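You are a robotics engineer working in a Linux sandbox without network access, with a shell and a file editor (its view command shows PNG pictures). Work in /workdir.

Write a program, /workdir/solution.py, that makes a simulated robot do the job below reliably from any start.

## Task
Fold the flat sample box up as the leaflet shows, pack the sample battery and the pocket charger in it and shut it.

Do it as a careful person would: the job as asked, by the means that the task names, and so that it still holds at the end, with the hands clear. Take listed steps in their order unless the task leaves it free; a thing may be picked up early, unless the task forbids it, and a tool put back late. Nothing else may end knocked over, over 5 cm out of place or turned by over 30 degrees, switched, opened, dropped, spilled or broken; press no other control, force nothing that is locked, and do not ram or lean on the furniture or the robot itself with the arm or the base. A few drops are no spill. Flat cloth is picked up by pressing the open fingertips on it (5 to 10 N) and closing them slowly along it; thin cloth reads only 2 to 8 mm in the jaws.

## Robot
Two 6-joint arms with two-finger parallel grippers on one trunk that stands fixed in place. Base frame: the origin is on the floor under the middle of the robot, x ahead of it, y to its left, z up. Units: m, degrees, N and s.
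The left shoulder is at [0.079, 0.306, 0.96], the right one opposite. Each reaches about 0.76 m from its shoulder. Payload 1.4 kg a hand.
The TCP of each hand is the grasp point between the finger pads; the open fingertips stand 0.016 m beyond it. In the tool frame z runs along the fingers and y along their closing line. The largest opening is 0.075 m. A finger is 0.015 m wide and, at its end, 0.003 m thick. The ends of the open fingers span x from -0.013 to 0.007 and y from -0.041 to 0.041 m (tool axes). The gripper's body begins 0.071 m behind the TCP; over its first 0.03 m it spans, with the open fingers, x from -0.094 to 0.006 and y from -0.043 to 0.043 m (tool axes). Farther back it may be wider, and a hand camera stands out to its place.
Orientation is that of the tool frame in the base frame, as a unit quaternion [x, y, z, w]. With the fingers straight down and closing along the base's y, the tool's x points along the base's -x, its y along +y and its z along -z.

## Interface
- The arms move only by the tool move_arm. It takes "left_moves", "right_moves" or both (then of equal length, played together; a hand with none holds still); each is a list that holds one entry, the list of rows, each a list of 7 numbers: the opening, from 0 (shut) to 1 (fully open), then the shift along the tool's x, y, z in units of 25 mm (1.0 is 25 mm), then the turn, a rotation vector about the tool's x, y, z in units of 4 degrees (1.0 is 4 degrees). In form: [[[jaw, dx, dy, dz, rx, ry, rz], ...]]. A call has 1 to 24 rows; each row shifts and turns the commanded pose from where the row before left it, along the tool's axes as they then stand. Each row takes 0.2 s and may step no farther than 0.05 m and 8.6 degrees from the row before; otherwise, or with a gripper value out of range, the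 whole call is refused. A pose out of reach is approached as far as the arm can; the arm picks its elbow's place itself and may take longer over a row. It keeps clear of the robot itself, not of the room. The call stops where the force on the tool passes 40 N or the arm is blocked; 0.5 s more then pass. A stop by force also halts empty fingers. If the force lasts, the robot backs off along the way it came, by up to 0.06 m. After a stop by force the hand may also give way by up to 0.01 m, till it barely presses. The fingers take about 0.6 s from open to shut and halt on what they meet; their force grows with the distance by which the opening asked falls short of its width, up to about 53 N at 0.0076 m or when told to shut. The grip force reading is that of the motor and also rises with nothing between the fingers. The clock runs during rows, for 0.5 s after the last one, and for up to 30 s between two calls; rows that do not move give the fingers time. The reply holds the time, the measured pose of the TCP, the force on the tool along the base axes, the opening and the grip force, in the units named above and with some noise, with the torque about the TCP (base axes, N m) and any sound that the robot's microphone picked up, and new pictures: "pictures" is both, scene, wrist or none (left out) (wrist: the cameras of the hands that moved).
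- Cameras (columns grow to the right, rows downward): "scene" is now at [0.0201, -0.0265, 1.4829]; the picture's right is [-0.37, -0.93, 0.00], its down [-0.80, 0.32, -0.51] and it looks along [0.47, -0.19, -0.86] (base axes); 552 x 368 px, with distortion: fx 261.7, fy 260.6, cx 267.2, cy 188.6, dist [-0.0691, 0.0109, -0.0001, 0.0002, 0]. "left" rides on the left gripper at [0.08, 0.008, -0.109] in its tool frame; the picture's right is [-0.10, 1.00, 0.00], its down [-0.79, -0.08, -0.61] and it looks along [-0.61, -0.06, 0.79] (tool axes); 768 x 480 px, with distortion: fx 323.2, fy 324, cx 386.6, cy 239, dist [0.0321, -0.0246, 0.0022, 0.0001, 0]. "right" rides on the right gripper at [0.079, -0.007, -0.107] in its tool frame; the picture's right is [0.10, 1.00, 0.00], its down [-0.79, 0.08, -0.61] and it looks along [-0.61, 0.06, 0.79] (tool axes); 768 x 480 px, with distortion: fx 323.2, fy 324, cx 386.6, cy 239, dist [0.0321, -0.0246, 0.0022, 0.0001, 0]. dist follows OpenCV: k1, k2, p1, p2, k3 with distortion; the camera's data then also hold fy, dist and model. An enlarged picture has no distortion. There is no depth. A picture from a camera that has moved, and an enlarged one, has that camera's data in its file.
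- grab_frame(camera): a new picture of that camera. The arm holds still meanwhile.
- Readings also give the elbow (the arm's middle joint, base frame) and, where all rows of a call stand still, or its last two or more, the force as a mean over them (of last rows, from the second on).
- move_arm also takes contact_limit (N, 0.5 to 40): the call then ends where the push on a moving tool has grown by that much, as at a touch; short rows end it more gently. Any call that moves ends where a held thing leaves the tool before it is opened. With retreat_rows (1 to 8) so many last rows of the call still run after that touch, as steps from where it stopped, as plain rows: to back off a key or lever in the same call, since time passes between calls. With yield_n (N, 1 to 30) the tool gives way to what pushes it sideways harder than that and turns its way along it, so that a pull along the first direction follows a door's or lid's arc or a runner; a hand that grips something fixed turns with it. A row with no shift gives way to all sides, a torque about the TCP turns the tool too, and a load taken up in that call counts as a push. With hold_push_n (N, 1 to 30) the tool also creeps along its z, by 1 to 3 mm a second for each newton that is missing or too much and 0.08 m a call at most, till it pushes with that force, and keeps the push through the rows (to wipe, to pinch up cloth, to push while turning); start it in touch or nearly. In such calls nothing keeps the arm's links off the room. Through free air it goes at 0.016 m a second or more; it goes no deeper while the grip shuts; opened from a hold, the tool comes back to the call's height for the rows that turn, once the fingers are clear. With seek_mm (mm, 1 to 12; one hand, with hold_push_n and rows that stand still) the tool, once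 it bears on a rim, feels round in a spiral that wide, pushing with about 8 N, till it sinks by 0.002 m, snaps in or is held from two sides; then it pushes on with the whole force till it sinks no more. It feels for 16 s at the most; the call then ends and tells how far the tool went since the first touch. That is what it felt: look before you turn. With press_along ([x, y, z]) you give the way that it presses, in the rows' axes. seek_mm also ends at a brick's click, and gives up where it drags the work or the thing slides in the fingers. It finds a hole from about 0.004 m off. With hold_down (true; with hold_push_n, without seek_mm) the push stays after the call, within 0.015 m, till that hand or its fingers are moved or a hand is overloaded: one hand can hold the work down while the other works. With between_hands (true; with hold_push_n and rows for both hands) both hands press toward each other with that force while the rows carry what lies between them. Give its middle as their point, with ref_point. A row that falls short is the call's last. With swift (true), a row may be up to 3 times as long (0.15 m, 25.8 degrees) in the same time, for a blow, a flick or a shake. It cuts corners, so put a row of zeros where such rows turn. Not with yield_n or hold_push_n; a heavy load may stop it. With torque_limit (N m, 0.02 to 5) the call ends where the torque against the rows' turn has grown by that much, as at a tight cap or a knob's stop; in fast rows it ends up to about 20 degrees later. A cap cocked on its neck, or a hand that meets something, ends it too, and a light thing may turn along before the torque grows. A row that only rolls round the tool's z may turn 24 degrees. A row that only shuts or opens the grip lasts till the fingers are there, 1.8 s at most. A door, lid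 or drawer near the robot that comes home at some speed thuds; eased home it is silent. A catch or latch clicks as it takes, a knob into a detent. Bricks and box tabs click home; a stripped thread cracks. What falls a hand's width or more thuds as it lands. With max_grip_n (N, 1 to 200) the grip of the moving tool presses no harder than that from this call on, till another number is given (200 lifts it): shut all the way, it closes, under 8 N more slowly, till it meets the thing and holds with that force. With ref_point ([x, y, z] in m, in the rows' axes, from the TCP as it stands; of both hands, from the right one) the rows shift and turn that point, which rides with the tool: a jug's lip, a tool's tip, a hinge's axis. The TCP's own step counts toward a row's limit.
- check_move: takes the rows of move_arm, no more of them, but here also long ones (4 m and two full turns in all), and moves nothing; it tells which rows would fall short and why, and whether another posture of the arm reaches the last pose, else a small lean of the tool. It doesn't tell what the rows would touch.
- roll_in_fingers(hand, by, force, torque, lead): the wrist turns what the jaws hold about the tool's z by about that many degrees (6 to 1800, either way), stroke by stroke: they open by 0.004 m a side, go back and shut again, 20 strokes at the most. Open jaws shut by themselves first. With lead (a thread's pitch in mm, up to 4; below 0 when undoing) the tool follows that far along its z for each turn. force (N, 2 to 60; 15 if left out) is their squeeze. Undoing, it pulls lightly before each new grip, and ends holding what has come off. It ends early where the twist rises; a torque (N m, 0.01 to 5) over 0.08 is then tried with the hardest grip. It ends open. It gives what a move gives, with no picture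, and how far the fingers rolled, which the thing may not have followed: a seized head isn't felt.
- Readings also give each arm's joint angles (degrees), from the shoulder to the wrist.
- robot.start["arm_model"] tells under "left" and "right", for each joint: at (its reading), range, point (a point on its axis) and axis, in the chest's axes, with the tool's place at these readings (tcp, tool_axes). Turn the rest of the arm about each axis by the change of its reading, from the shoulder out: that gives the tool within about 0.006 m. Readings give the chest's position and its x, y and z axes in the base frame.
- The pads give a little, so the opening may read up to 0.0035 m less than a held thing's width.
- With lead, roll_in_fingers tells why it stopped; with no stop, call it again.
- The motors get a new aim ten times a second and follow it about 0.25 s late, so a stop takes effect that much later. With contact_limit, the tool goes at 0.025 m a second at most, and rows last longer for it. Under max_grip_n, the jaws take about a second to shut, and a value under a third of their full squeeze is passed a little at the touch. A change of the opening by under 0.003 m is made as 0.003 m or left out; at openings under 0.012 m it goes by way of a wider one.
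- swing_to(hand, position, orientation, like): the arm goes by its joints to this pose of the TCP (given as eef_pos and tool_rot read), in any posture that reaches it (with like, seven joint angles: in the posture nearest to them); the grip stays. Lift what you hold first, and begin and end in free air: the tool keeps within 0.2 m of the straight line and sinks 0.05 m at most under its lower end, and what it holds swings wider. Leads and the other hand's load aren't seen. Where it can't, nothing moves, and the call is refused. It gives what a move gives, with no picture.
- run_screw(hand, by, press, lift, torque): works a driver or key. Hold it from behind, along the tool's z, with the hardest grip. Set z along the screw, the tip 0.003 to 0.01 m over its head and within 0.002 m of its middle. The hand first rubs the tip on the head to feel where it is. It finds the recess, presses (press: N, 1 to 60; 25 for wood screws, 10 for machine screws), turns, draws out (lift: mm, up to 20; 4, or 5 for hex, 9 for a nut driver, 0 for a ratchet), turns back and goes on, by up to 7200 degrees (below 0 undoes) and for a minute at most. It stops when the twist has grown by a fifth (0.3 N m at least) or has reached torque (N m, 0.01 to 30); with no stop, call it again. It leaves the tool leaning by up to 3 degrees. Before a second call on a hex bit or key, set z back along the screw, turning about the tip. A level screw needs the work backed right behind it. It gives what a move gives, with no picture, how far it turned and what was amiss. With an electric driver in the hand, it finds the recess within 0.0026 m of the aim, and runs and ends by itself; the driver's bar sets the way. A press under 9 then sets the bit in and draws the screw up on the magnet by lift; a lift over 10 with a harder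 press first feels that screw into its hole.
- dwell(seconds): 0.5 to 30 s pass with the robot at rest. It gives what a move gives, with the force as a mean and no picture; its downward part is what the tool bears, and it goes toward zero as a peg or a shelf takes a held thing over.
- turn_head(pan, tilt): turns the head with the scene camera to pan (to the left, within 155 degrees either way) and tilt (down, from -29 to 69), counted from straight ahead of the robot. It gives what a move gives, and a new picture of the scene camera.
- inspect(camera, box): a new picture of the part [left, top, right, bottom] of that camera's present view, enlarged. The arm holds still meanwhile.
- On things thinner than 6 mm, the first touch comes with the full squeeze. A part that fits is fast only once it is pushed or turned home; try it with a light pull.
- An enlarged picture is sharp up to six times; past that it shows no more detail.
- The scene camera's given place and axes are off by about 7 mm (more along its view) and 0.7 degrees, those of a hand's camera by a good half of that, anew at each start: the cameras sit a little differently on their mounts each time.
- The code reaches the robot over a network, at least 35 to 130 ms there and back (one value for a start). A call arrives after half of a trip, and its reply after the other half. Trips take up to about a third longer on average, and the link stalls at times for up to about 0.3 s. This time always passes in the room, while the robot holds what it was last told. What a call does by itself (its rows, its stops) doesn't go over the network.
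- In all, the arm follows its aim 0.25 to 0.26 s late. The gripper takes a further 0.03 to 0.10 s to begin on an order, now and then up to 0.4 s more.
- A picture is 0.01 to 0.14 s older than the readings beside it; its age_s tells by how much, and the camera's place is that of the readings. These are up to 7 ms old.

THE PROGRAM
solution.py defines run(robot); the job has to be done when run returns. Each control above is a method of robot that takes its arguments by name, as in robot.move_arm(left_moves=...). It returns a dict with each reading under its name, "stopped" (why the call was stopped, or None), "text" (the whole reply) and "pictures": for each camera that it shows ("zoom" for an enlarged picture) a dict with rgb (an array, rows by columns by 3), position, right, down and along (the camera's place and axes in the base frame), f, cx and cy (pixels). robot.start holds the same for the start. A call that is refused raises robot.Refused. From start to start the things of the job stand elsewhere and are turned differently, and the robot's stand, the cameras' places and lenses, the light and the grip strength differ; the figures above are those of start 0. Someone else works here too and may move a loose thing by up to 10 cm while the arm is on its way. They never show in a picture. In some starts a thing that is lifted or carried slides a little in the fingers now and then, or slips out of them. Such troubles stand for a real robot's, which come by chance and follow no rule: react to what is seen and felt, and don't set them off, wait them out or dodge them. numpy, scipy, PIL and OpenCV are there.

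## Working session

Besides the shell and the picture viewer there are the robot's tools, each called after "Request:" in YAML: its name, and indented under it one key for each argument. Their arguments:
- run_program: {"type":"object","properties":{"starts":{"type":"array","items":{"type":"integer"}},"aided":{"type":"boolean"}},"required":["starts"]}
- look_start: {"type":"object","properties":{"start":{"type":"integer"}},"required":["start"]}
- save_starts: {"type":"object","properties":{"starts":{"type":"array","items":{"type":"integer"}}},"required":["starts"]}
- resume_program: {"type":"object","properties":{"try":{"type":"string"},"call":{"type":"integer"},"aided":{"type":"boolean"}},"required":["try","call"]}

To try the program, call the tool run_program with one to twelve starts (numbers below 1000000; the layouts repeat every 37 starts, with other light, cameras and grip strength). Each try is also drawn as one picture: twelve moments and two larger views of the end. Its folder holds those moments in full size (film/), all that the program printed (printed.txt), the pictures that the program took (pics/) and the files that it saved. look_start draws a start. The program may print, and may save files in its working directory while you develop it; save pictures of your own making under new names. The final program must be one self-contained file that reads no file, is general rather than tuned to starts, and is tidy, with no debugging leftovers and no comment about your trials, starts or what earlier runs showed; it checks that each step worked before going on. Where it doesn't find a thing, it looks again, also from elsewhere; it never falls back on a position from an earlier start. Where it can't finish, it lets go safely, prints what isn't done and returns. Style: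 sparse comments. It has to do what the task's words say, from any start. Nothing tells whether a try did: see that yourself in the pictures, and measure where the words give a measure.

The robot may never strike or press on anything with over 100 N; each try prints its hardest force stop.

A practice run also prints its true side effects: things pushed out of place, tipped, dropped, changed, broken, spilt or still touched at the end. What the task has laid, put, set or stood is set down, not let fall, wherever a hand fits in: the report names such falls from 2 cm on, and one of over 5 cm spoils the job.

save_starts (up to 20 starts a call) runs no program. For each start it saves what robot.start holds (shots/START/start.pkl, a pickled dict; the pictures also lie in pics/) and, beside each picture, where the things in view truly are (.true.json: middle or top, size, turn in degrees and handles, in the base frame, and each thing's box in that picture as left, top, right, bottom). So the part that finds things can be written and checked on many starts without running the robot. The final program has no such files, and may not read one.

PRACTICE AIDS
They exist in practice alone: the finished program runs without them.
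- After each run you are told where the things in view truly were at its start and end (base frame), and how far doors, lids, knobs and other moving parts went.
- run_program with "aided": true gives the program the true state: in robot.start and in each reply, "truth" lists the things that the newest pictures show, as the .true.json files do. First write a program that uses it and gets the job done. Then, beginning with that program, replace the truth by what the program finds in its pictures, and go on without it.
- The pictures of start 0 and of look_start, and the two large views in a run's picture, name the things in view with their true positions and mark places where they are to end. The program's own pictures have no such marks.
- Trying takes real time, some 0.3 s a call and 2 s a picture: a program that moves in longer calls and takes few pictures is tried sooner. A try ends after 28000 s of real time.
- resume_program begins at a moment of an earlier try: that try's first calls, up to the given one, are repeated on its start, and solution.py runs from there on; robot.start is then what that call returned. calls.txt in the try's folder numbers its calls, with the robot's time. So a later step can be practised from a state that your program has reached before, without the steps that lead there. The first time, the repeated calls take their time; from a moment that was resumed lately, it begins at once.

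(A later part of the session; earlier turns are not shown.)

Request:
run_program:
  starts: [38,48,41,54,55,74,76,79,83,87,88,93]
  aided: true

```text
start 38: the program ran to its end; ended at 1291 s after 553 calls; force stops 0; side effects: none; picture: runs/073_start38/film.png
truly, at the start (base frame, m): flat sample box middle [0.511, -0.093, 0.741], turned -5.0 degrees; sample battery middle [0.401, 0.304, 0.748], turned -94.0 degrees; flat sample box inside top [0.511, -0.091, 0.743], turned -5.0 degrees; pocket charger middle [0.655, -0.461, 0.749], turned 29.0 degrees; flat sample box left lid wing middle [0.425, 0.105, 0.741], turned to 0.0 degrees (shut 90.0, open 0.0); flat sample box left back ear middle [0.404, 0.01, 0.741], turned to 0.0 degrees (shut 90.0, open 0.0); flat sample box left front ear middle [0.387, -0.175, 0.741], turned to -0.0 degrees (shut 90.0, open 0.0); flat sample box left side middle [0.396, -0.082, 0.741], turned to -0.0 degrees (shut 90.0, open 0.0); flat sample box wall top middle [0.499, -0.221, 0.741], turned to -0.0 degrees (shut 90.0, open 0.0); flat sample box inner wall middle [0.496, -0.253, 0.741], turned to -0.0 degrees (shut 90.0, open 0.0); flat sample box front wall middle [0.502, -0.189, 0.741], turned to -0.0 degrees (shut 90.0, open 0.0); flat sample box lid middle [0.528, 0.092, 0.741], turned to -0.0 degrees (shut 90.0, open 0.0); flat sample box back wall middle [0.52, 0.002, 0.741], turned to -0.0 degrees (shut 90.0, open 0.0); flat sample box lid flap middle [0.536, 0.178, 0.741], turned to -0.0 degrees (shut 90.0, open 0.0); flat sample box right front ear middle [0.617, -0.196, 0.741], turned to -0.0 degrees (shut 90.0, open 0.0); flat sample box right lid wing middle [0.631, 0.086, 0.741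], turned to 0.0 degrees (shut 90.0, open 0.0)
truly, at the end (base frame, m): flat sample box middle [0.409, -0.058, 0.741], turned 0.0 degrees; sample battery middle [0.373, -0.05, 0.751], turned 0.0 degrees; flat sample box wall top middle [0.409, -0.122, 0.8], turned to 80.4 degrees (shut 90.0, open 0.0)
truly, parts that move: flat sample box left lid wing turns from 90 (shut) to 0 (open) degrees: 0 at the start, 0 to 150.7 on the way, 89.2 at the end; flat sample box left back ear turns from 90 (shut) to 0 (open) degrees: 0 at the start, -5 to 150.6 on the way, 89.5 at the end; flat sample box left front ear turns from 90 (shut) to 0 (open) degrees: -0 at the start, -5 to 151 on the way, 89.6 at the end; flat sample box left side turns from 90 (shut) to 0 (open) degrees: -0 at the start, -0 to 136.9 on the way, 90.4 at the end; flat sample box wall top turns from 90 (shut) to 0 (open) degrees: -0 at the start, -0 to 97 on the way, 80.4 at the end; flat sample box inner wall turns from 90 (shut) to 0 (open) degrees: -0 at the start, -0 to 99.2 on the way, 98.8 at the end; flat sample box front wall turns from 90 (shut) to 0 (open) degrees: -0 at the start, -0 to 90.9 on the way, 89.6 at the end; flat sample box lid turns from 90 (shut) to 0 (open) degrees: -0 at the start, -0.1 to 92.1 on the way, 92.1 at the end
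The box is folded, packed and shut.
END box 0.409 -0.058 0 err(4,10,-0.9) S+~90 S-~90 FE+~90 FE-=90 fr~90 top=80 in~98 BE+~88 BE-~92 bk~87 lid~93 flap~78 W+~88 W-~93 553 calls

start 48: the program ran to its end; ended at 1316 s after 556 calls; force stops 0; side effects: none; picture: runs/073_start48/film.png
truly, at the start (base frame, m): flat sample box middle [0.477, -0.061, 0.741], turned -6.0 degrees; sample battery middle [0.59, 0.262, 0.748], turned 86.0 degrees; flat sample box inside top [0.477, -0.059, 0.743], turned -6.0 degrees; pocket charger middle [0.574, -0.478, 0.749], turned 84.0 degrees; flat sample box inner wall middle [0.461, -0.22, 0.741], turned to -0.0 degrees (shut 90.0, open 0.0); flat sample box left front ear middle [0.352, -0.142, 0.741], turned to -0.0 degrees (shut 90.0, open 0.0); flat sample box wall top middle [0.464, -0.189, 0.741], turned to -0.0 degrees (shut 90.0, open 0.0); flat sample box front wall middle [0.467, -0.156, 0.741], turned to -0.0 degrees (shut 90.0, open 0.0); flat sample box left side middle [0.361, -0.05, 0.741], turned to -0.0 degrees (shut 90.0, open 0.0); flat sample box right front ear middle [0.582, -0.165, 0.741], turned to -0.0 degrees (shut 90.0, open 0.0); flat sample box right side middle [0.592, -0.073, 0.741], turned to -0.0 degrees (shut 90.0, open 0.0); flat sample box left back ear middle [0.371, 0.043, 0.741], turned to 0.0 degrees (shut 90.0, open 0.0); flat sample box back wall middle [0.486, 0.034, 0.741], turned to -0.0 degrees (shut 90.0, open 0.0); flat sample box left lid wing middle [0.393, 0.138, 0.741], turned to 0.0 degrees (shut 90.0, open 0.0); flat sample box lid flap middle [0.504, 0.21, 0.741], turned to -0.0 degrees (shut 90.0, open 0.0); flat sample box right back ear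 middle [0.601, 0.02, 0.741], turned to 0.0 degrees (shut 90.0, open 0.0)
truly, at the end (base frame, m): flat sample box middle [0.457, -0.042, 0.741], turned 0.0 degrees; sample battery middle [0.42, -0.038, 0.751], turned -180.0 degrees
truly, parts that move: flat sample box inner wall turns from 90 (shut) to 0 (open) degrees: -0 at the start, -0 to 99 on the way, 95.3 at the end; flat sample box left front ear turns from 90 (shut) to 0 (open) degrees: -0 at the start, -2.9 to 151.1 on the way, 89.6 at the end; flat sample box wall top turns from 90 (shut) to 0 (open) degrees: -0 at the start, -0 to 96.9 on the way, 85.1 at the end; flat sample box front wall turns from 90 (shut) to 0 (open) degrees: -0 at the start, -0 to 91.2 on the way, 89.6 at the end; flat sample box left side turns from 90 (shut) to 0 (open) degrees: -0 at the start, -0.2 to 135.9 on the way, 91.3 at the end; flat sample box right front ear turns from 90 (shut) to 0 (open) degrees: -0 at the start, -3.3 to 151.2 on the way, 89.6 at the end; flat sample box right side turns from 90 (shut) to 0 (open) degrees: -0 at the start, -0 to 136.2 on the way, 89.9 at the end; flat sample box left back ear turns from 90 (shut) to 0 (open) degrees: 0 at the start, -2.9 to 150.1 on the way, 89.5 at the end
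The box is folded, packed and shut.
END box 0.457 -0.042 0 err(8,-8,0.0) S+~90 S-~90 FE+~90 FE-~90 fr~90 top~81 in~98 BE+~91 BE-~91 bk~88 lid~92 flap~90 W+~91 W-~94 556 calls

start 41: the program ran to its end; ended at 1246 s after 535 calls; force stops 0; side effects: none; picture: runs/073_start41/film.png
truly, at the start (base frame, m): flat sample box middle [0.418, -0.02, 0.741], turned 13.0 degrees; sample battery middle [0.515, 0.367, 0.748], turned -46.0 degrees; flat sample box inside top [0.418, -0.018, 0.743], turned 13.0 degrees; pocket charger middle [0.6, -0.266, 0.749], turned 122.0 degrees; flat sample box lid flap middle [0.354, 0.245, 0.741], turned to -0.0 degrees (shut 90.0, open 0.0); flat sample box left front ear middle [0.327, -0.137, 0.741], turned to -0.0 degrees (shut 90.0, open 0.0); flat sample box lid middle [0.374, 0.161, 0.741], turned to -0.0 degrees (shut 90.0, open 0.0); flat sample box left lid wing middle [0.273, 0.14, 0.741], turned to 0.0 degrees (shut 90.0, open 0.0); flat sample box inner wall middle [0.455, -0.176, 0.741], turned to -0.0 degrees (shut 90.0, open 0.0); flat sample box right lid wing middle [0.474, 0.188, 0.741], turned to 0.0 degrees (shut 90.0, open 0.0); flat sample box wall top middle [0.448, -0.145, 0.741], turned to -0.0 degrees (shut 90.0, open 0.0); flat sample box front wall middle [0.44, -0.113, 0.741], turned to -0.0 degrees (shut 90.0, open 0.0)
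truly, at the end (base frame, m): sample battery middle [0.37, -0.028, 0.751], turned -1.0 degrees; flat sample box wall top middle [0.407, -0.105, 0.8], turned to 80.9 degrees (shut 90.0, open 0.0); flat sample box front wall middle [0.407, -0.109, 0.771], turned to 89.6 degrees (shut 90.0, open 0.0)
truly, parts that move: flat sample box lid flap turns from 90 (shut) to 0 (open) degrees: -0 at the start, -15.2 to 117.6 on the way, 84.7 at the end; flat sample box left front ear turns from 90 (shut) to 0 (open) degrees: -0 at the start, -2.6 to 149.9 on the way, 89.6 at the end; flat sample box lid turns from 90 (shut) to 0 (open) degrees: -0 at the start, -0 to 95.1 on the way, 95.1 at the end; flat sample box left lid wing turns from 90 (shut) to 0 (open) degrees: 0 at the start, 0 to 150.8 on the way, 89.4 at the end; flat sample box inner wall turns from 90 (shut) to 0 (open) degrees: -0 at the start, -0 to 109.9 on the way, 98.3 at the end; flat sample box right lid wing turns from 90 (shut) to 0 (open) degrees: 0 at the start, 0 to 150.8 on the way, 89.2 at the end; flat sample box wall top turns from 90 (shut) to 0 (open) degrees: -0 at the start, -0.1 to 96.1 on the way, 80.9 at the end; flat sample box front wall turns from 90 (shut) to 0 (open) degrees: -0 at the start, -0 to 91.5 on the way, 89.6 at the end
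Hitch: the battery has moved
The box is folded, packed and shut.
END box 0.407 -0.042 0 err(-4,-12,0.0) S+~90 S-~90 FE+~90 FE-=90 fr=90 top=81 in~98 BE+~92 BE-~86 bk~89 lid~93 flap~90 W+~90 W-~93 535 calls

start 54: the program ran to its end; ended at 1329 s after 548 calls; force stops 0; side effects: none; picture: runs/073_start54/film.png
truly, at the start (base frame, m): flat sample box middle [0.475, -0.108, 0.741], turned -2.0 degrees; sample battery middle [0.578, 0.344, 0.748], turned 70.0 degrees; flat sample box inside top [0.476, -0.106, 0.743], turned -2.0 degrees; pocket charger middle [0.712, -0.331, 0.749], turned -13.0 degrees; flat sample box lid flap middle [0.484, 0.164, 0.741], turned to -0.0 degrees (shut 90.0, open 0.0); flat sample box left front ear middle [0.357, -0.197, 0.741], turned to -0.0 degrees (shut 90.0, open 0.0); flat sample box inner wall middle [0.47, -0.268, 0.741], turned to -0.0 degrees (shut 90.0, open 0.0); flat sample box left lid wing middle [0.378, 0.084, 0.741], turned to 0.0 degrees (shut 90.0, open 0.0); flat sample box wall top middle [0.471, -0.236, 0.741], turned to -0.0 degrees (shut 90.0, open 0.0); flat sample box front wall middle [0.472, -0.204, 0.741], turned to -0.0 degrees (shut 90.0, open 0.0)
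truly, at the end (base frame, m): flat sample box middle [0.406, -0.054, 0.741], turned -1.0 degrees; sample battery middle [0.369, -0.044, 0.751], turned 179.0 degrees; pocket charger middle [0.445, -0.049, 0.752], turned -1.0 degrees; flat sample box wall top middle [0.405, -0.117, 0.8], turned to 87.2 degrees (shut 90.0, open 0.0)
truly, parts that move: flat sample box lid flap turns from 90 (shut) to 0 (open) degrees: -0 at the start, -15 to 113.4 on the way, 87.3 at the end; flat sample box left front ear turns from 90 (shut) to 0 (open) degrees: -0 at the start, -8 to 150.7 on the way, 89.6 at the end; flat sample box inner wall turns from 90 (shut) to 0 (open) degrees: -0 at the start, -0 to 92.5 on the way, 92.5 at the end; flat sample box left lid wing turns from 90 (shut) to 0 (open) degrees: 0 at the start, 0 to 151.1 on the way, 89.4 at the end; flat sample box wall top turns from 90 (shut) to 0 (open) degrees: -0 at the start, -0.1 to 97.2 on the way, 87.2 at the end; flat sample box front wall turns from 90 (shut) to 0 (open) degrees: -0 at the start, -0 to 90.8 on the way, 89.5 at the end; flat sample box lid turns from 90 (shut) to 0 (open) degrees: -0 at the start, -0.1 to 92.2 on the way, 92.2 at the end; flat sample box back wall turns from 90 (shut) to 0 (open) degrees: -0 at the start, -1 to 90.4 on the way, 87.8 at the end
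The box is folded, packed and shut.
END box 0.406 -0.054 -1 err(-1,10,-0.1) S+~90 S-~90 FE+~90 FE-=90 fr~90 top=87(est 81) in~98 BE+~92 BE-~92 bk~90 lid~90 flap~65 W+~90 W-~93 548 calls

start 55: the program ran to its end; ended at 1108 s after 475 calls; force stops 0; side effects: none; picture: runs/073_start55/film.png
truly, at the start (base frame, m): flat sample box middle [0.35, -0.115, 0.741], turned 14.0 degrees; sample battery middle [0.406, 0.219, 0.748], turned 178.0 degrees; flat sample box inside top [0.35, -0.114, 0.743], turned 14.0 degrees; pocket charger middle [0.305, -0.402, 0.749], turned -52.0 degrees; flat sample box lid middle [0.305, 0.065, 0.741], turned to -0.0 degrees (shut 90.0, open 0.0); flat sample box left lid wing middle [0.204, 0.043, 0.741], turned to 0.0 degrees (shut 90.0, open 0.0); flat sample box back wall middle [0.327, -0.022, 0.741], turned to -0.0 degrees (shut 90.0, open 0.0); flat sample box lid flap middle [0.285, 0.149, 0.741], turned to -0.0 degrees (shut 90.0, open 0.0); flat sample box left back ear middle [0.216, -0.053, 0.741], turned to 0.0 degrees (shut 90.0, open 0.0); flat sample box right lid wing middle [0.405, 0.093, 0.741], turned to 0.0 degrees (shut 90.0, open 0.0); flat sample box right back ear middle [0.44, 0.002, 0.741], turned to 0.0 degrees (shut 90.0, open 0.0); flat sample box wall top middle [0.381, -0.24, 0.741], turned to -0.0 degrees (shut 90.0, open 0.0); flat sample box front wall middle [0.373, -0.208, 0.741], turned to -0.0 degrees (shut 90.0, open 0.0); flat sample box left front ear middle [0.261, -0.233, 0.741], turned to -0.0 degrees (shut 90.0, open 0.0); flat sample box inner wall middle [0.389, -0.271, 0.741], turned to -0.0 degrees (shut 90.0, open 0.0); flat sample box left side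 middle [0.238, -0.143, 0.741], turned to -0.0 degrees (shut 90.0, open 0.0)
truly, at the end (base frame, m): flat sample box middle [0.412, -0.057, 0.741], turned 0.0 degrees; sample battery middle [0.379, -0.053, 0.751], turned -180.0 degrees; flat sample box wall top middle [0.412, -0.12, 0.8], turned to 81.7 degrees (shut 90.0, open 0.0)
truly, parts that move: flat sample box lid turns from 90 (shut) to 0 (open) degrees: -0 at the start, -0.1 to 92 on the way, 92 at the end; flat sample box left lid wing turns from 90 (shut) to 0 (open) degrees: 0 at the start, 0 to 151.7 on the way, 89.8 at the end; flat sample box back wall turns from 90 (shut) to 0 (open) degrees: -0 at the start, -1 to 90.5 on the way, 87.8 at the end; flat sample box lid flap turns from 90 (shut) to 0 (open) degrees: -0 at the start, -20.4 to 112.6 on the way, 87.8 at the end; flat sample box left back ear turns from 90 (shut) to 0 (open) degrees: 0 at the start, -3.5 to 150.9 on the way, 89.5 at the end; flat sample box right lid wing turns from 90 (shut) to 0 (open) degrees: 0 at the start, 0 to 151.4 on the way, 89.4 at the end; flat sample box right back ear turns from 90 (shut) to 0 (open) degrees: 0 at the start, 0 to 146.7 on the way, 89.4 at the end; flat sample box wall top turns from 90 (shut) to 0 (open) degrees: -0 at the start, -0 to 96.8 on the way, 81.7 at the end
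The box is folded, packed and shut.
END box 0.412 -0.057 0 err(8,9,-0.4) S+~90 S-~90 FE+~90 FE-=90 fr~90 top=82 in~98 BE+~91 BE-~93 bk~90 lid~91 flap~64 W+~91 W-~90 475 calls

start 74: the program ran to its end; ended at 1148 s after 492 calls; force stops 0; side effects: none; picture: runs/073_start74/film.png
truly, at the start (base frame, m): flat sample box middle [0.532, -0.199, 0.741], turned 30.0 degrees; sample battery middle [0.548, 0.247, 0.748], turned -120.0 degrees; flat sample box inside top [0.531, -0.197, 0.743], turned 30.0 degrees; pocket charger middle [0.454, -0.44, 0.749], turned -175.0 degrees; flat sample box left front ear middle [0.478, -0.336, 0.741], turned to -0.0 degrees (shut 90.0, open 0.0); flat sample box left side middle [0.431, -0.256, 0.741], turned to -0.0 degrees (shut 90.0, open 0.0); flat sample box lid flap middle [0.397, 0.038, 0.741], turned to -0.0 degrees (shut 90.0, open 0.0); flat sample box left back ear middle [0.385, -0.176, 0.741], turned to 0.0 degrees (shut 90.0, open 0.0)
truly, at the end (base frame, m): flat sample box middle [0.409, -0.049, 0.741], turned -7.0 degrees; sample battery middle [0.371, -0.041, 0.751], turned -7.0 degrees; flat sample box wall top middle [0.402, -0.112, 0.8], turned to 84.4 degrees (shut 90.0, open 0.0)
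truly, parts that move: flat sample box left front ear turns from 90 (shut) to 0 (open) degrees: -0 at the start, -3.3 to 150.5 on the way, 89.6 at the end; flat sample box left side turns from 90 (shut) to 0 (open) degrees: -0 at the start, -0 to 136 on the way, 90.6 at the end; flat sample box lid flap turns from 90 (shut) to 0 (open) degrees: -0 at the start, -17.2 to 115.9 on the way, 87 at the end; flat sample box left back ear turns from 90 (shut) to 0 (open) degrees: 0 at the start, -3.3 to 151.1 on the way, 89.5 at the end; flat sample box wall top turns from 90 (shut) to 0 (open) degrees: -0 at the start, -0 to 96 on the way, 84.4 at the end; flat sample box front wall turns from 90 (shut) to 0 (open) degrees: -0 at the start, -0 to 91.9 on the way, 89.5 at the end; flat sample box inner wall turns from 90 (shut) to 0 (open) degrees: -0 at the start, -0 to 95.5 on the way, 94.8 at the end; flat sample box lid turns from 90 (shut) to 0 (open) degrees: -0 at the start, -0 to 92.9 on the way, 92.9 at the end
The box is folded, packed and shut.
END box 0.409 -0.049 -7 err(7,3,0.1) S+~90 S-~90 FE+~90 FE-~90 fr~90 top=84 in~98 BE+~93 BE-~90 bk~88 lid~92 flap~105 W+~91 W-~88 492 calls

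start 76: the program ran to its end; ended at 1121 s after 473 calls; force stops 0; side effects: none; picture: runs/073_start76/film.png
truly, at the start (base frame, m): flat sample box middle [0.42, 0.002, 0.741], turned -169.0 degrees; sample battery middle [0.42, 0.459, 0.748], turned -46.0 degrees; flat sample box inside top [0.42, 0.001, 0.743], turned -169.0 degrees; pocket charger middle [0.31, -0.4, 0.749], turned -129.0 degrees; flat sample box right back ear middle [0.325, -0.111, 0.741], turned to 0.0 degrees (shut 90.0, open 0.0); flat sample box right lid wing middle [0.356, -0.204, 0.741], turned to 0.0 degrees (shut 90.0, open 0.0); flat sample box right side middle [0.306, -0.02, 0.741], turned to -0.0 degrees (shut 90.0, open 0.0); flat sample box back wall middle [0.439, -0.092, 0.741], turned to -0.0 degrees (shut 90.0, open 0.0); flat sample box lid middle [0.456, -0.18, 0.741], turned to -0.0 degrees (shut 90.0, open 0.0); flat sample box right front ear middle [0.288, 0.071, 0.741], turned to -0.0 degrees (shut 90.0, open 0.0); flat sample box inner wall middle [0.388, 0.159, 0.741], turned to -0.0 degrees (shut 90.0, open 0.0); flat sample box wall top middle [0.395, 0.128, 0.741], turned to -0.0 degrees (shut 90.0, open 0.0); flat sample box front wall middle [0.401, 0.096, 0.741], turned to -0.0 degrees (shut 90.0, open 0.0); flat sample box lid flap middle [0.473, -0.264, 0.741], turned to -0.0 degrees (shut 90.0, open 0.0); flat sample box left back ear middle [0.551, -0.066, 0.741], turned to 0.0 degrees (shut 90.0, open 0.0); flat sample box left lid wing middle [0.558, -0.163, 0.741], turned to 0.0 degrees (shut 90.0, open 0.0)
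truly, at the end (base frame, m): flat sample box middle [0.404, 0.037, 0.741], turned 179.0 degrees; sample battery middle [0.367, 0.03, 0.751], turned 178.0 degrees; flat sample box wall top middle [0.405, 0.1, 0.8], turned to 83.6 degrees (shut 90.0, open 0.0)
truly, parts that move: flat sample box right back ear turns from 90 (shut) to 0 (open) degrees: 0 at the start, -11.6 to 151.4 on the way, 89.4 at the end; flat sample box right lid wing turns from 90 (shut) to 0 (open) degrees: 0 at the start, 0 to 150.4 on the way, 89 at the end; flat sample box right side turns from 90 (shut) to 0 (open) degrees: -0 at the start, -0 to 140.4 on the way, 89.7 at the end; flat sample box back wall turns from 90 (shut) to 0 (open) degrees: -0 at the start, -0.4 to 90.4 on the way, 87.8 at the end; flat sample box lid turns from 90 (shut) to 0 (open) degrees: -0 at the start, -0 to 92.8 on the way, 92.8 at the end; flat sample box right front ear turns from 90 (shut) to 0 (open) degrees: -0 at the start, -11.7 to 150.6 on the way, 89.6 at the end; flat sample box inner wall turns from 90 (shut) to 0 (open) degrees: -0 at the start, -0 to 96.4 on the way, 95.7 at the end; flat sample box wall top turns from 90 (shut) to 0 (open) degrees: -0 at the start, -0.1 to 97.3 on the way, 83.6 at the end
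The box is folded, packed and shut.
END box 0.404 -0.037 1 err(-3,-13,0.5) S+~90 S-~90 FE+~90 FE-=90 fr~90 top=84 in~98 BE+~91 BE-~93 bk~87 lid~93 flap~105 W+~91 W-~92 473 calls

start 79: the program ran to its end; ended at 1109 s after 482 calls; force stops 0; side effects: none; picture: runs/073_start79/film.png
truly, at the start (base frame, m): flat sample box middle [0.386, -0.048, 0.741], turned 0.0 degrees; sample battery middle [0.291, 0.3, 0.748], turned 130.0 degrees; flat sample box inside top [0.386, -0.047, 0.743], turned 0.0 degrees; pocket charger middle [0.467, -0.303, 0.749], turned -81.0 degrees; flat sample box inner wall middle [0.386, -0.208, 0.741], turned to -0.0 degrees (shut 90.0, open 0.0); flat sample box left lid wing middle [0.282, 0.141, 0.741], turned to 0.0 degrees (shut 90.0, open 0.0); flat sample box wall top middle [0.386, -0.177, 0.741], turned to -0.0 degrees (shut 90.0, open 0.0); flat sample box lid middle [0.386, 0.138, 0.741], turned to -0.0 degrees (shut 90.0, open 0.0); flat sample box back wall middle [0.386, 0.047, 0.741], turned to -0.0 degrees (shut 90.0, open 0.0); flat sample box front wall middle [0.386, -0.144, 0.741], turned to -0.0 degrees (shut 90.0, open 0.0); flat sample box left back ear middle [0.27, 0.044, 0.741], turned to 0.0 degrees (shut 90.0, open 0.0); flat sample box left front ear middle [0.271, -0.141, 0.741], turned to -0.0 degrees (shut 90.0, open 0.0); flat sample box lid flap middle [0.386, 0.224, 0.741], turned to -0.0 degrees (shut 90.0, open 0.0); flat sample box left side middle [0.27, -0.049, 0.741], turned to -0.0 degrees (shut 90.0, open 0.0); flat sample box right lid wing middle [0.489, 0.141, 0.741], turned to 0.0 degrees (shut 90.0, open 0.0); flat sample box right front ear middle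 [0.502, -0.141, 0.741], turned to -0.0 degrees (shut 90.0, open 0.0)
truly, at the end (base frame, m): flat sample box middle [0.402, -0.046, 0.741], turned -2.0 degrees; sample battery middle [0.368, -0.04, 0.751], turned -2.0 degrees; flat sample box wall top middle [0.399, -0.109, 0.8], turned to 81.9 degrees (shut 90.0, open 0.0)
truly, parts that move: flat sample box inner wall turns from 90 (shut) to 0 (open) degrees: -0 at the start, -0 to 98.8 on the way, 97.4 at the end; flat sample box left lid wing turns from 90 (shut) to 0 (open) degrees: 0 at the start, 0 to 151 on the way, 89.4 at the end; flat sample box wall top turns from 90 (shut) to 0 (open) degrees: -0 at the start, -0.1 to 97.1 on the way, 81.9 at the end; flat sample box lid turns from 90 (shut) to 0 (open) degrees: -0 at the start, -0 to 91.9 on the way, 91.9 at the end; flat sample box back wall turns from 90 (shut) to 0 (open) degrees: -0 at the start, -0.7 to 90.4 on the way, 87.8 at the end; flat sample box front wall turns from 90 (shut) to 0 (open) degrees: -0 at the start, -0 to 90.9 on the way, 89.6 at the end; flat sample box left back ear turns from 90 (shut) to 0 (open) degrees: 0 at the start, -11.7 to 150.6 on the way, 89.4 at the end; flat sample box left front ear turns from 90 (shut) to 0 (open) degrees: -0 at the start, -11.7 to 149.6 on the way, 89.6 at the end
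The box is folded, packed and shut.
END box 0.402 -0.046 -2 err(-0,-5,0.5) S+~90 S-~90 FE+~90 FE-=90 fr~90 top=82 in~98 BE+~92 BE-~84 bk~87 lid~93 flap~90 W+~89 W-~94 482 calls

start 83: the program ran to its end; ended at 1182 s after 487 calls; force stops 0; side effects: none; picture: runs/073_start83/film.png
truly, at the start (base frame, m): flat sample box middle [0.43, 0.001, 0.741], turned 123.0 degrees; sample battery middle [0.462, 0.294, 0.748], turned -111.0 degrees; flat sample box inside top [0.429, 0.0, 0.743], turned 123.0 degrees; pocket charger middle [0.545, -0.33, 0.749], turned -55.0 degrees; flat sample box lid middle [0.274, -0.101, 0.741], turned to -0.0 degrees (shut 90.0, open 0.0); flat sample box left lid wing middle [0.328, -0.189, 0.741], turned to 0.0 degrees (shut 90.0, open 0.0); flat sample box back wall middle [0.35, -0.051, 0.741], turned to -0.0 degrees (shut 90.0, open 0.0); flat sample box left back ear middle [0.415, -0.146, 0.741], turned to 0.0 degrees (shut 90.0, open 0.0); flat sample box lid flap middle [0.202, -0.148, 0.741], turned to -0.0 degrees (shut 90.0, open 0.0); flat sample box right lid wing middle [0.215, -0.016, 0.741], turned to 0.0 degrees (shut 90.0, open 0.0); flat sample box right back ear middle [0.289, 0.047, 0.741], turned to 0.0 degrees (shut 90.0, open 0.0); flat sample box left side middle [0.493, -0.096, 0.741], turned to -0.0 degrees (shut 90.0, open 0.0); flat sample box right side middle [0.367, 0.098, 0.741], turned to 0.0 degrees (shut 90.0, open 0.0); flat sample box right front ear middle [0.444, 0.148, 0.741], turned to -0.0 degrees (shut 90.0, open 0.0); flat sample box front wall middle [0.51, 0.053, 0.741], turned to -0.0 degrees (shut 90.0, open 0.0); flat sample box left front ear middle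 [0.571, -0.045, 0.741], turned to -0.0 degrees (shut 90.0, open 0.0)
truly, at the end (base frame, m): flat sample box middle [0.396, 0.062, 0.741], turned 179.0 degrees; sample battery middle [0.361, 0.056, 0.751], turned 179.0 degrees; flat sample box wall top middle [0.397, 0.125, 0.8], turned to 85.1 degrees (shut 90.0, open 0.0)
truly, parts that move: flat sample box lid turns from 90 (shut) to 0 (open) degrees: -0 at the start, -0 to 92 on the way, 92 at the end; flat sample box left lid wing turns from 90 (shut) to 0 (open) degrees: 0 at the start, 0 to 151.4 on the way, 89.6 at the end; flat sample box back wall turns from 90 (shut) to 0 (open) degrees: -0 at the start, -0.2 to 90.4 on the way, 87.8 at the end; flat sample box left back ear turns from 90 (shut) to 0 (open) degrees: 0 at the start, -2.7 to 147.7 on the way, 89.5 at the end; flat sample box lid flap turns from 90 (shut) to 0 (open) degrees: -0 at the start, -16 to 111.9 on the way, 87.8 at the end; flat sample box right lid wing turns from 90 (shut) to 0 (open) degrees: 0 at the start, 0 to 150 on the way, 88.8 at the end; flat sample box right back ear turns from 90 (shut) to 0 (open) degrees: 0 at the start, -15.7 to 151.3 on the way, 89.4 at the end; flat sample box left side turns from 90 (shut) to 0 (open) degrees: -0 at the start, -0 to 135.8 on the way, 90.3 at the end
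The box is folded, packed and shut.
END box 0.396 -0.062 1 err(7,15,-1.0) S+~90 S-~90 FE+~90 FE-=90 fr~90 top=85(est 81) in~98 BE+~91 BE-~93 bk~88 lid~92 flap~64 W+~89 W-~91 487 calls

start 87: the program ran to its end; ended at 1093 s after 476 calls; force stops 0; side effects: none; picture: runs/073_start87/film.png
truly, at the start (base frame, m): flat sample box middle [0.362, -0.061, 0.741], turned 8.0 degrees; sample battery middle [0.445, 0.313, 0.748], turned -149.0 degrees; flat sample box inside top [0.362, -0.06, 0.743], turned 8.0 degrees; pocket charger middle [0.402, -0.354, 0.749], turned -152.0 degrees; flat sample box front wall middle [0.376, -0.156, 0.741], turned to -0.0 degrees (shut 90.0, open 0.0); flat sample box wall top middle [0.381, -0.188, 0.741], turned to -0.0 degrees (shut 90.0, open 0.0); flat sample box lid middle [0.335, 0.123, 0.741], turned to -0.0 degrees (shut 90.0, open 0.0); flat sample box inner wall middle [0.386, -0.22, 0.741], turned to -0.0 degrees (shut 90.0, open 0.0); flat sample box back wall middle [0.349, 0.033, 0.741], turned to -0.0 degrees (shut 90.0, open 0.0); flat sample box left lid wing middle [0.233, 0.111, 0.741], turned to 0.0 degrees (shut 90.0, open 0.0); flat sample box left front ear middle [0.262, -0.17, 0.741], turned to -0.0 degrees (shut 90.0, open 0.0); flat sample box left back ear middle [0.235, 0.013, 0.741], turned to 0.0 degrees (shut 90.0, open 0.0); flat sample box lid flap middle [0.323, 0.208, 0.741], turned to -0.0 degrees (shut 90.0, open 0.0); flat sample box right lid wing middle [0.437, 0.141, 0.741], turned to 0.0 degrees (shut 90.0, open 0.0); flat sample box right front ear middle [0.49, -0.136, 0.741], turned to -0.0 degrees (shut 90.0, open 0.0); flat sample box left side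 middle [0.248, -0.078, 0.741], turned to -0.0 degrees (shut 90.0, open 0.0)
truly, at the end (base frame, m): flat sample box middle [0.408, -0.057, 0.741], turned 0.0 degrees; sample battery middle [0.371, -0.05, 0.751], turned 1.0 degrees; pocket charger middle [0.445, -0.055, 0.752], turned 1.0 degrees; flat sample box wall top middle [0.408, -0.12, 0.8], turned to 81.4 degrees (shut 90.0, open 0.0)
truly, parts that move: flat sample box front wall turns from 90 (shut) to 0 (open) degrees: -0 at the start, -0 to 91 on the way, 89.6 at the end; flat sample box wall top turns from 90 (shut) to 0 (open) degrees: -0 at the start, -0 to 95.5 on the way, 81.4 at the end; flat sample box lid turns from 90 (shut) to 0 (open) degrees: -0 at the start, -0 to 91.8 on the way, 91.8 at the end; flat sample box inner wall turns from 90 (shut) to 0 (open) degrees: -0 at the start, -0 to 98.1 on the way, 97.9 at the end; flat sample box back wall turns from 90 (shut) to 0 (open) degrees: -0 at the start, -1.1 to 90.4 on the way, 87.8 at the end; flat sample box left lid wing turns from 90 (shut) to 0 (open) degrees: 0 at the start, 0 to 150.4 on the way, 88.7 at the end; flat sample box left front ear turns from 90 (shut) to 0 (open) degrees: -0 at the start, -5 to 151 on the way, 89.6 at the end; flat sample box left back ear turns from 90 (shut) to 0 (open) degrees: 0 at the start, -4.9 to 150.9 on the way, 89.5 at the end
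The box is folded, packed and shut.
END box 0.408 -0.057 0 err(-3,8,-0.2) S+~90 S-~90 FE+~90 FE-=90 fr~90 top=81 in~98 BE+~84 BE-~84 bk~87 lid~93 flap~75 W+~90 W-~93 476 calls

start 88: the program ran to its end; ended at 1229 s after 520 calls; force stops 0; side effects: none; picture: runs/073_start88/film.png
truly, at the start (base frame, m): flat sample box middle [0.519, -0.069, 0.741], turned 21.0 degrees; sample battery middle [0.531, 0.257, 0.748], turned -15.0 degrees; flat sample box inside top [0.518, -0.067, 0.743], turned 21.0 degrees; pocket charger middle [0.487, -0.346, 0.749], turned -147.0 degrees; flat sample box left lid wing middle [0.354, 0.071, 0.741], turned to 0.0 degrees (shut 90.0, open 0.0); flat sample box left side middle [0.411, -0.11, 0.741], turned to -0.0 degrees (shut 90.0, open 0.0); flat sample box left front ear middle [0.444, -0.196, 0.741], turned to -0.0 degrees (shut 90.0, open 0.0); flat sample box lid flap middle [0.421, 0.186, 0.741], turned to -0.0 degrees (shut 90.0, open 0.0); flat sample box lid middle [0.452, 0.105, 0.741], turned to -0.0 degrees (shut 90.0, open 0.0); flat sample box left back ear middle [0.378, -0.023, 0.741], turned to 0.0 degrees (shut 90.0, open 0.0); flat sample box back wall middle [0.484, 0.021, 0.741], turned to -0.0 degrees (shut 90.0, open 0.0); flat sample box front wall middle [0.553, -0.158, 0.741], turned to -0.0 degrees (shut 90.0, open 0.0); flat sample box wall top middle [0.565, -0.188, 0.741], turned to -0.0 degrees (shut 90.0, open 0.0); flat sample box inner wall middle [0.576, -0.218, 0.741], turned to -0.0 degrees (shut 90.0, open 0.0); flat sample box right lid wing middle [0.547, 0.145, 0.741], turned to 0.0 degrees (shut 90.0, open 0.0); flat sample box right back ear middle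 [0.593, 0.059, 0.741], turned to 0.0 degrees (shut 90.0, open 0.0)
truly, at the end (base frame, m): flat sample box middle [0.406, -0.061, 0.741], turned 0.0 degrees; sample battery middle [0.367, -0.061, 0.751], turned 179.0 degrees; flat sample box wall top middle [0.406, -0.124, 0.8], turned to 85.7 degrees (shut 90.0, open 0.0)
truly, parts that move: flat sample box left lid wing turns from 90 (shut) to 0 (open) degrees: 0 at the start, 0 to 150.4 on the way, 89.1 at the end; flat sample box left side turns from 90 (shut) to 0 (open) degrees: -0 at the start, -0 to 136.2 on the way, 90.2 at the end; flat sample box left front ear turns from 90 (shut) to 0 (open) degrees: -0 at the start, -4.9 to 151.4 on the way, 89.6 at the end; flat sample box lid flap turns from 90 (shut) to 0 (open) degrees: -0 at the start, -14.7 to 110.1 on the way, 87.6 at the end; flat sample box lid turns from 90 (shut) to 0 (open) degrees: -0 at the start, -0.1 to 92.2 on the way, 92.2 at the end; flat sample box left back ear turns from 90 (shut) to 0 (open) degrees: 0 at the start, -4.8 to 151.4 on the way, 89.5 at the end; flat sample box back wall turns from 90 (shut) to 0 (open) degrees: -0 at the start, -0.5 to 90.4 on the way, 87.8 at the end; flat sample box front wall turns from 90 (shut) to 0 (open) degrees: -0 at the start, -0 to 91.1 on the way, 89.5 at the end
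The box is folded, packed and shut.
END box 0.406 -0.061 0 err(-3,13,-0.8) S+~90 S-~90 FE+~90 FE-=90 fr~90 top=86(est 81) in~98 BE+~91 BE-~92 bk~88 lid~92 flap~75 W+~90 W-~94 520 calls

start 93: the program ran to its end; ended at 1326 s after 571 calls; force stops 0; side effects: none; picture: runs/073_start93/film.png
truly, at the start (base frame, m): flat sample box middle [0.51, 0.026, 0.741], turned 24.0 degrees; sample battery middle [0.551, 0.309, 0.748], turned -118.0 degrees; flat sample box inside top [0.51, 0.028, 0.743], turned 24.0 degrees; pocket charger middle [0.405, -0.255, 0.749], turned 142.0 degrees; flat sample box left side middle [0.405, -0.021, 0.741], turned to -0.0 degrees (shut 90.0, open 0.0); flat sample box left back ear middle [0.367, 0.064, 0.741], turned to 0.0 degrees (shut 90.0, open 0.0); flat sample box left front ear middle [0.442, -0.105, 0.741], turned to -0.0 degrees (shut 90.0, open 0.0); flat sample box lid flap middle [0.4, 0.275, 0.741], turned to -0.0 degrees (shut 90.0, open 0.0); flat sample box left lid wing middle [0.339, 0.157, 0.741], turned to 0.0 degrees (shut 90.0, open 0.0); flat sample box back wall middle [0.472, 0.114, 0.741], turned to -0.0 degrees (shut 90.0, open 0.0); flat sample box front wall middle [0.549, -0.061, 0.741], turned to -0.0 degrees (shut 90.0, open 0.0); flat sample box wall top middle [0.562, -0.091, 0.741], turned to -0.0 degrees (shut 90.0, open 0.0); flat sample box inner wall middle [0.575, -0.12, 0.741], turned to -0.0 degrees (shut 90.0, open 0.0); flat sample box lid middle [0.435, 0.197, 0.741], turned to -0.0 degrees (shut 90.0, open 0.0); flat sample box right lid wing middle [0.528, 0.241, 0.741], turned to 0.0 degrees (shut 90.0, open 0.0)
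truly, at the end (base frame, m): flat sample box middle [0.405, -0.042, 0.741], turned -2.0 degrees; sample battery middle [0.367, -0.037, 0.751], turned -2.0 degrees; flat sample box wall top middle [0.403, -0.106, 0.8], turned to 87.2 degrees (shut 90.0, open 0.0)
truly, parts that move: flat sample box left side turns from 90 (shut) to 0 (open) degrees: -0 at the start, -0 to 135.6 on the way, 89.7 at the end; flat sample box left back ear turns from 90 (shut) to 0 (open) degrees: 0 at the start, -3.6 to 151.1 on the way, 89.4 at the end; flat sample box left front ear turns from 90 (shut) to 0 (open) degrees: -0 at the start, -3.7 to 150.5 on the way, 89.6 at the end; flat sample box lid flap turns from 90 (shut) to 0 (open) degrees: -0 at the start, -14.7 to 112 on the way, 85.6 at the end; flat sample box left lid wing turns from 90 (shut) to 0 (open) degrees: 0 at the start, 0 to 150.4 on the way, 89.1 at the end; flat sample box back wall turns from 90 (shut) to 0 (open) degrees: -0 at the start, -1 to 90.4 on the way, 87.9 at the end; flat sample box front wall turns from 90 (shut) to 0 (open) degrees: -0 at the start, -0 to 91.1 on the way, 89.6 at the end; flat sample box wall top turns from 90 (shut) to 0 (open) degrees: -0 at the start, -0.1 to 96.9 on the way, 87.2 at the end
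The box is folded, packed and shut.
END box 0.405 -0.042 -2 err(-1,-3,0.9) S+~90 S-~90 FE+~90 FE-=90 fr~90 top=87(est 81) in~98 BE+~90 BE-~92 bk~90 lid~90 flap~66 W+~92 W-~92 571 calls
```

```bash
cd /workdir && cp -r src dev/src_073 && dev/sm 073
```

```text
## 073_start38
   [497 1154s] ===== packing the charger  AGAIN (prev 483) after box 0.426 -0.061 -64 err(4,10,0.1) TRAY BE+~88 BE-~92 bk~21 lid~24 flap~54 W+~88 W-~93 1s
   last: [553 1291s] see box 0.409 -0.058 0 err(4,10,-0.9) TRAY BE+~88 BE-~92 bk~87 lid~93 flap~78 W+~88 W-~93 2s | moves 13
## 073_start41
   [444 1055s] HITCH ('the battery has moved',) carry_in:1877 < pack:1913 < act:2010 < attempt:1987
   [451 1064s] ===== packing the battery  AGAIN (prev 430) after box 0.428 -0.035 -47 err(-4,-13,-0.5) TRAY BE+~92 BE-~86 bk~27 lid~20 flap~56 W+~90 W-~93 1s
   [481 1110s] ===== packing the charger  AGAIN (prev 467) after box 0.428 -0.035 -47 err(-4,-13,-0.5) TRAY BE+~92 BE-~86 bk~27 lid~20 flap~56 W+~90 W-~93 1s
   last: [535 1246s] see box 0.407 -0.042 0 err(-4,-12,0.0) TRAY BE+~92 BE-~86 bk~89 lid~93 flap~90 W+~90 W-~93 3s | moves 14
## 073_start48
   [493 1160s] ===== packing the charger  AGAIN (prev 479) after box 0.461 -0.019 -70 err(7,-8,0.2) TRAY BE+~91 BE-~91 bk~27 lid~14 flap~56 W+~91 W-~94 1s
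   last: [556 1316s] see box 0.457 -0.042 0 err(8,-8,0.0) TRAY BE+~91 BE-~91 bk~88 lid~92 flap~90 W+~91 W-~94 2s | moves 15
## 073_start54
   [449 1106s] ===== packing the battery  AGAIN (prev 434) after box 0.424 -0.099 0 err(-2,7,-0.2) TRAY BE+~92 BE-~92 bk~23 lid~16 flap=63 W+~90 W-~93 1s
   [491 1194s] ===== packing the charger  AGAIN (prev 476) after box 0.435 -0.046 -62 err(-1,7,0.1) TRAY BE+~92 BE-~92 bk~23 lid~16 flap~64 W+~90 W-~93 1s
   last: [548 1329s] see box 0.406 -0.054 -1 err(-1,10,-0.1) TRAY BE+~92 BE-~92 bk~90 lid~90 flap~65 W+~90 W-~93 2s | moves 13
## 073_start55
   last: [475 1108s] see box 0.412 -0.057 0 err(8,9,-0.4) TRAY BE+~91 BE-~93 bk~90 lid~91 flap~64 W+~91 W-~90 6s | moves 9
## 073_start74
   last: [492 1148s] see box 0.409 -0.049 -7 err(7,3,0.1) TRAY BE+~93 BE-~90 bk~88 lid~92 flap~105 W+~91 W-~88 3s | moves 10
## 073_start76
   last: [473 1121s] see box 0.404 -0.037 1 err(-3,-13,0.5) TRAY BE+~91 BE-~93 bk~87 lid~93 flap~105 W+~91 W-~92 3s | moves 10
## 073_start79
   last: [482 1109s] see box 0.402 -0.046 -2 err(-0,-5,0.5) TRAY BE+~92 BE-~84 bk~87 lid~93 flap~90 W+~89 W-~94 3s | moves 8
## 073_start83
   last: [487 1182s] see box 0.396 -0.062 1 err(7,15,-1.0) TRAY BE+~91 BE-~93 bk~88 lid~92 flap~64 W+~89 W-~91 3s | moves 10
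## 073_start87
   last: [476 1093s] see box 0.408 -0.057 0 err(-3,8,-0.2) TRAY BE+~84 BE-~84 bk~87 lid~93 flap~75 W+~90 W-~93 2s | moves 8
## 073_start88
   last: [520 1229s] see box 0.406 -0.061 0 err(-3,13,-0.8) TRAY BE+~91 BE-~92 bk~88 lid~92 flap~75 W+~90 W-~94 2s | moves 12
## 073_start93
   last: [571 1325s] see box 0.405 -0.042 -2 err(-1,-3,0.9) TRAY BE+~90 BE-~92 bk~90 lid~90 flap~66 W+~92 W-~92 2s | moves 16
```

View /workdir/runs/073_start48/film.png

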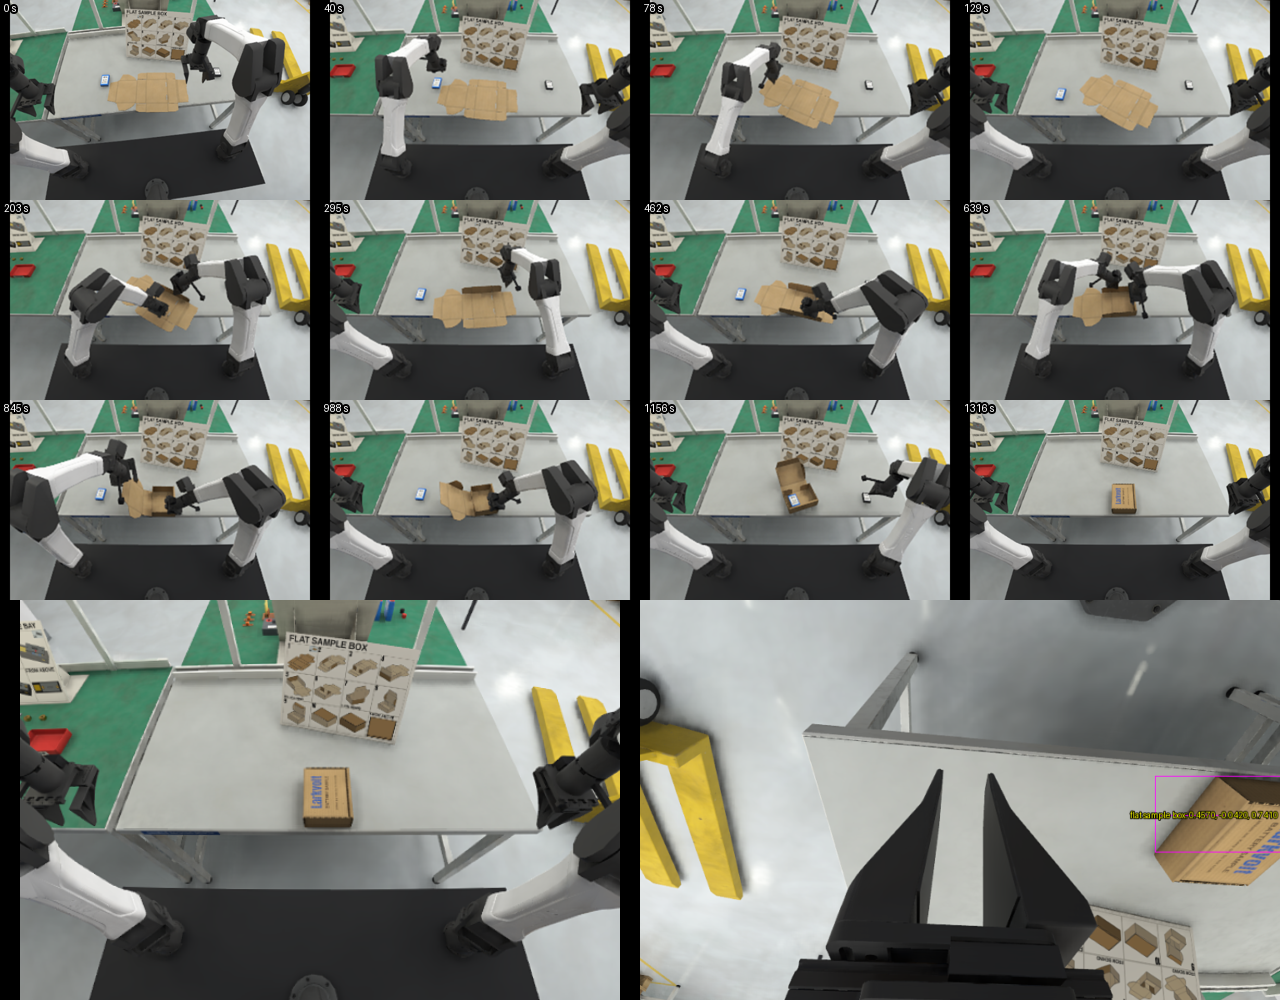

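```bash
cd /workdir && ./build && awk 'length>100' solution.py | wc -l && wc -l solution.py && grep -n "#" solution.py && grep -n "open(\|pickle\|truth\|print(" solution.py; python3 -m pyflakes solution.py 2>&1 | head; ls *.png pics | head -40
```

```text
0
2025 solution.py
19:PINCH = 0.005  # the share of it that holds card firmly
21:BENT = 0.55  # radians; with a straighter elbow the arm does not come to rest
97:# The hand and forearm as balls (x, y, z, radius in mm), each set in its own link's frame.
141:        self.error = np.zeros(9)  # six joint offsets and a shift of the whole arm
480:CARD = 0.0015  # half the card's thickness
657:APEX = vec(0.0059, 0, 0.0144)  # where the fingertips' outline peaks in a hand camera's picture
878:            standing = len(group) == 1 and box[group[0]] > 76  # edge-on, its lean hardly shows
1322:        for pose, pull in zip(landing[1:], pulls[1:]):  # one by one, so that each comes to rest
1483:    # The hand's other finger brings the near side upright before the wall wraps its ear.
1490:    # Rocking the pinch lifts the tabs over the floor; rocking it back sinks them in their slots.
1796:    if cell.box['back wall'] > 60:  # the lid is in the way of the grip that moves the box
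129:    """Kinematics of one arm, with the learnt difference between its readings and the truth."""
1990:            print('Hitch:', hitch)
2025:    print(f'Not done: {", ".join(undone)}.' if undone else 'The box is folded, packed and shut.')
python3.13: No module named pyflakes
pics:
all.png
c00.png
c01.png
c02.png
c03.png
c04.png
c05.png
c06.png
c07.png
c08.png
c09.png
c10.png
c11.png
c12.png
c13.png
c14.png
c15.png
c16.png
c17.png
c18.png
c19.png
c20.png
c21.png
c22.png
c23.png
c24.png
c25.png
c26.png
c27.png
c63.png
c64.png
c65.png
c66.png
c67.png
c68.png
c69.png
c70.png
c71.png
c72.pngls: cannot access '*.png': No such file or directory
```

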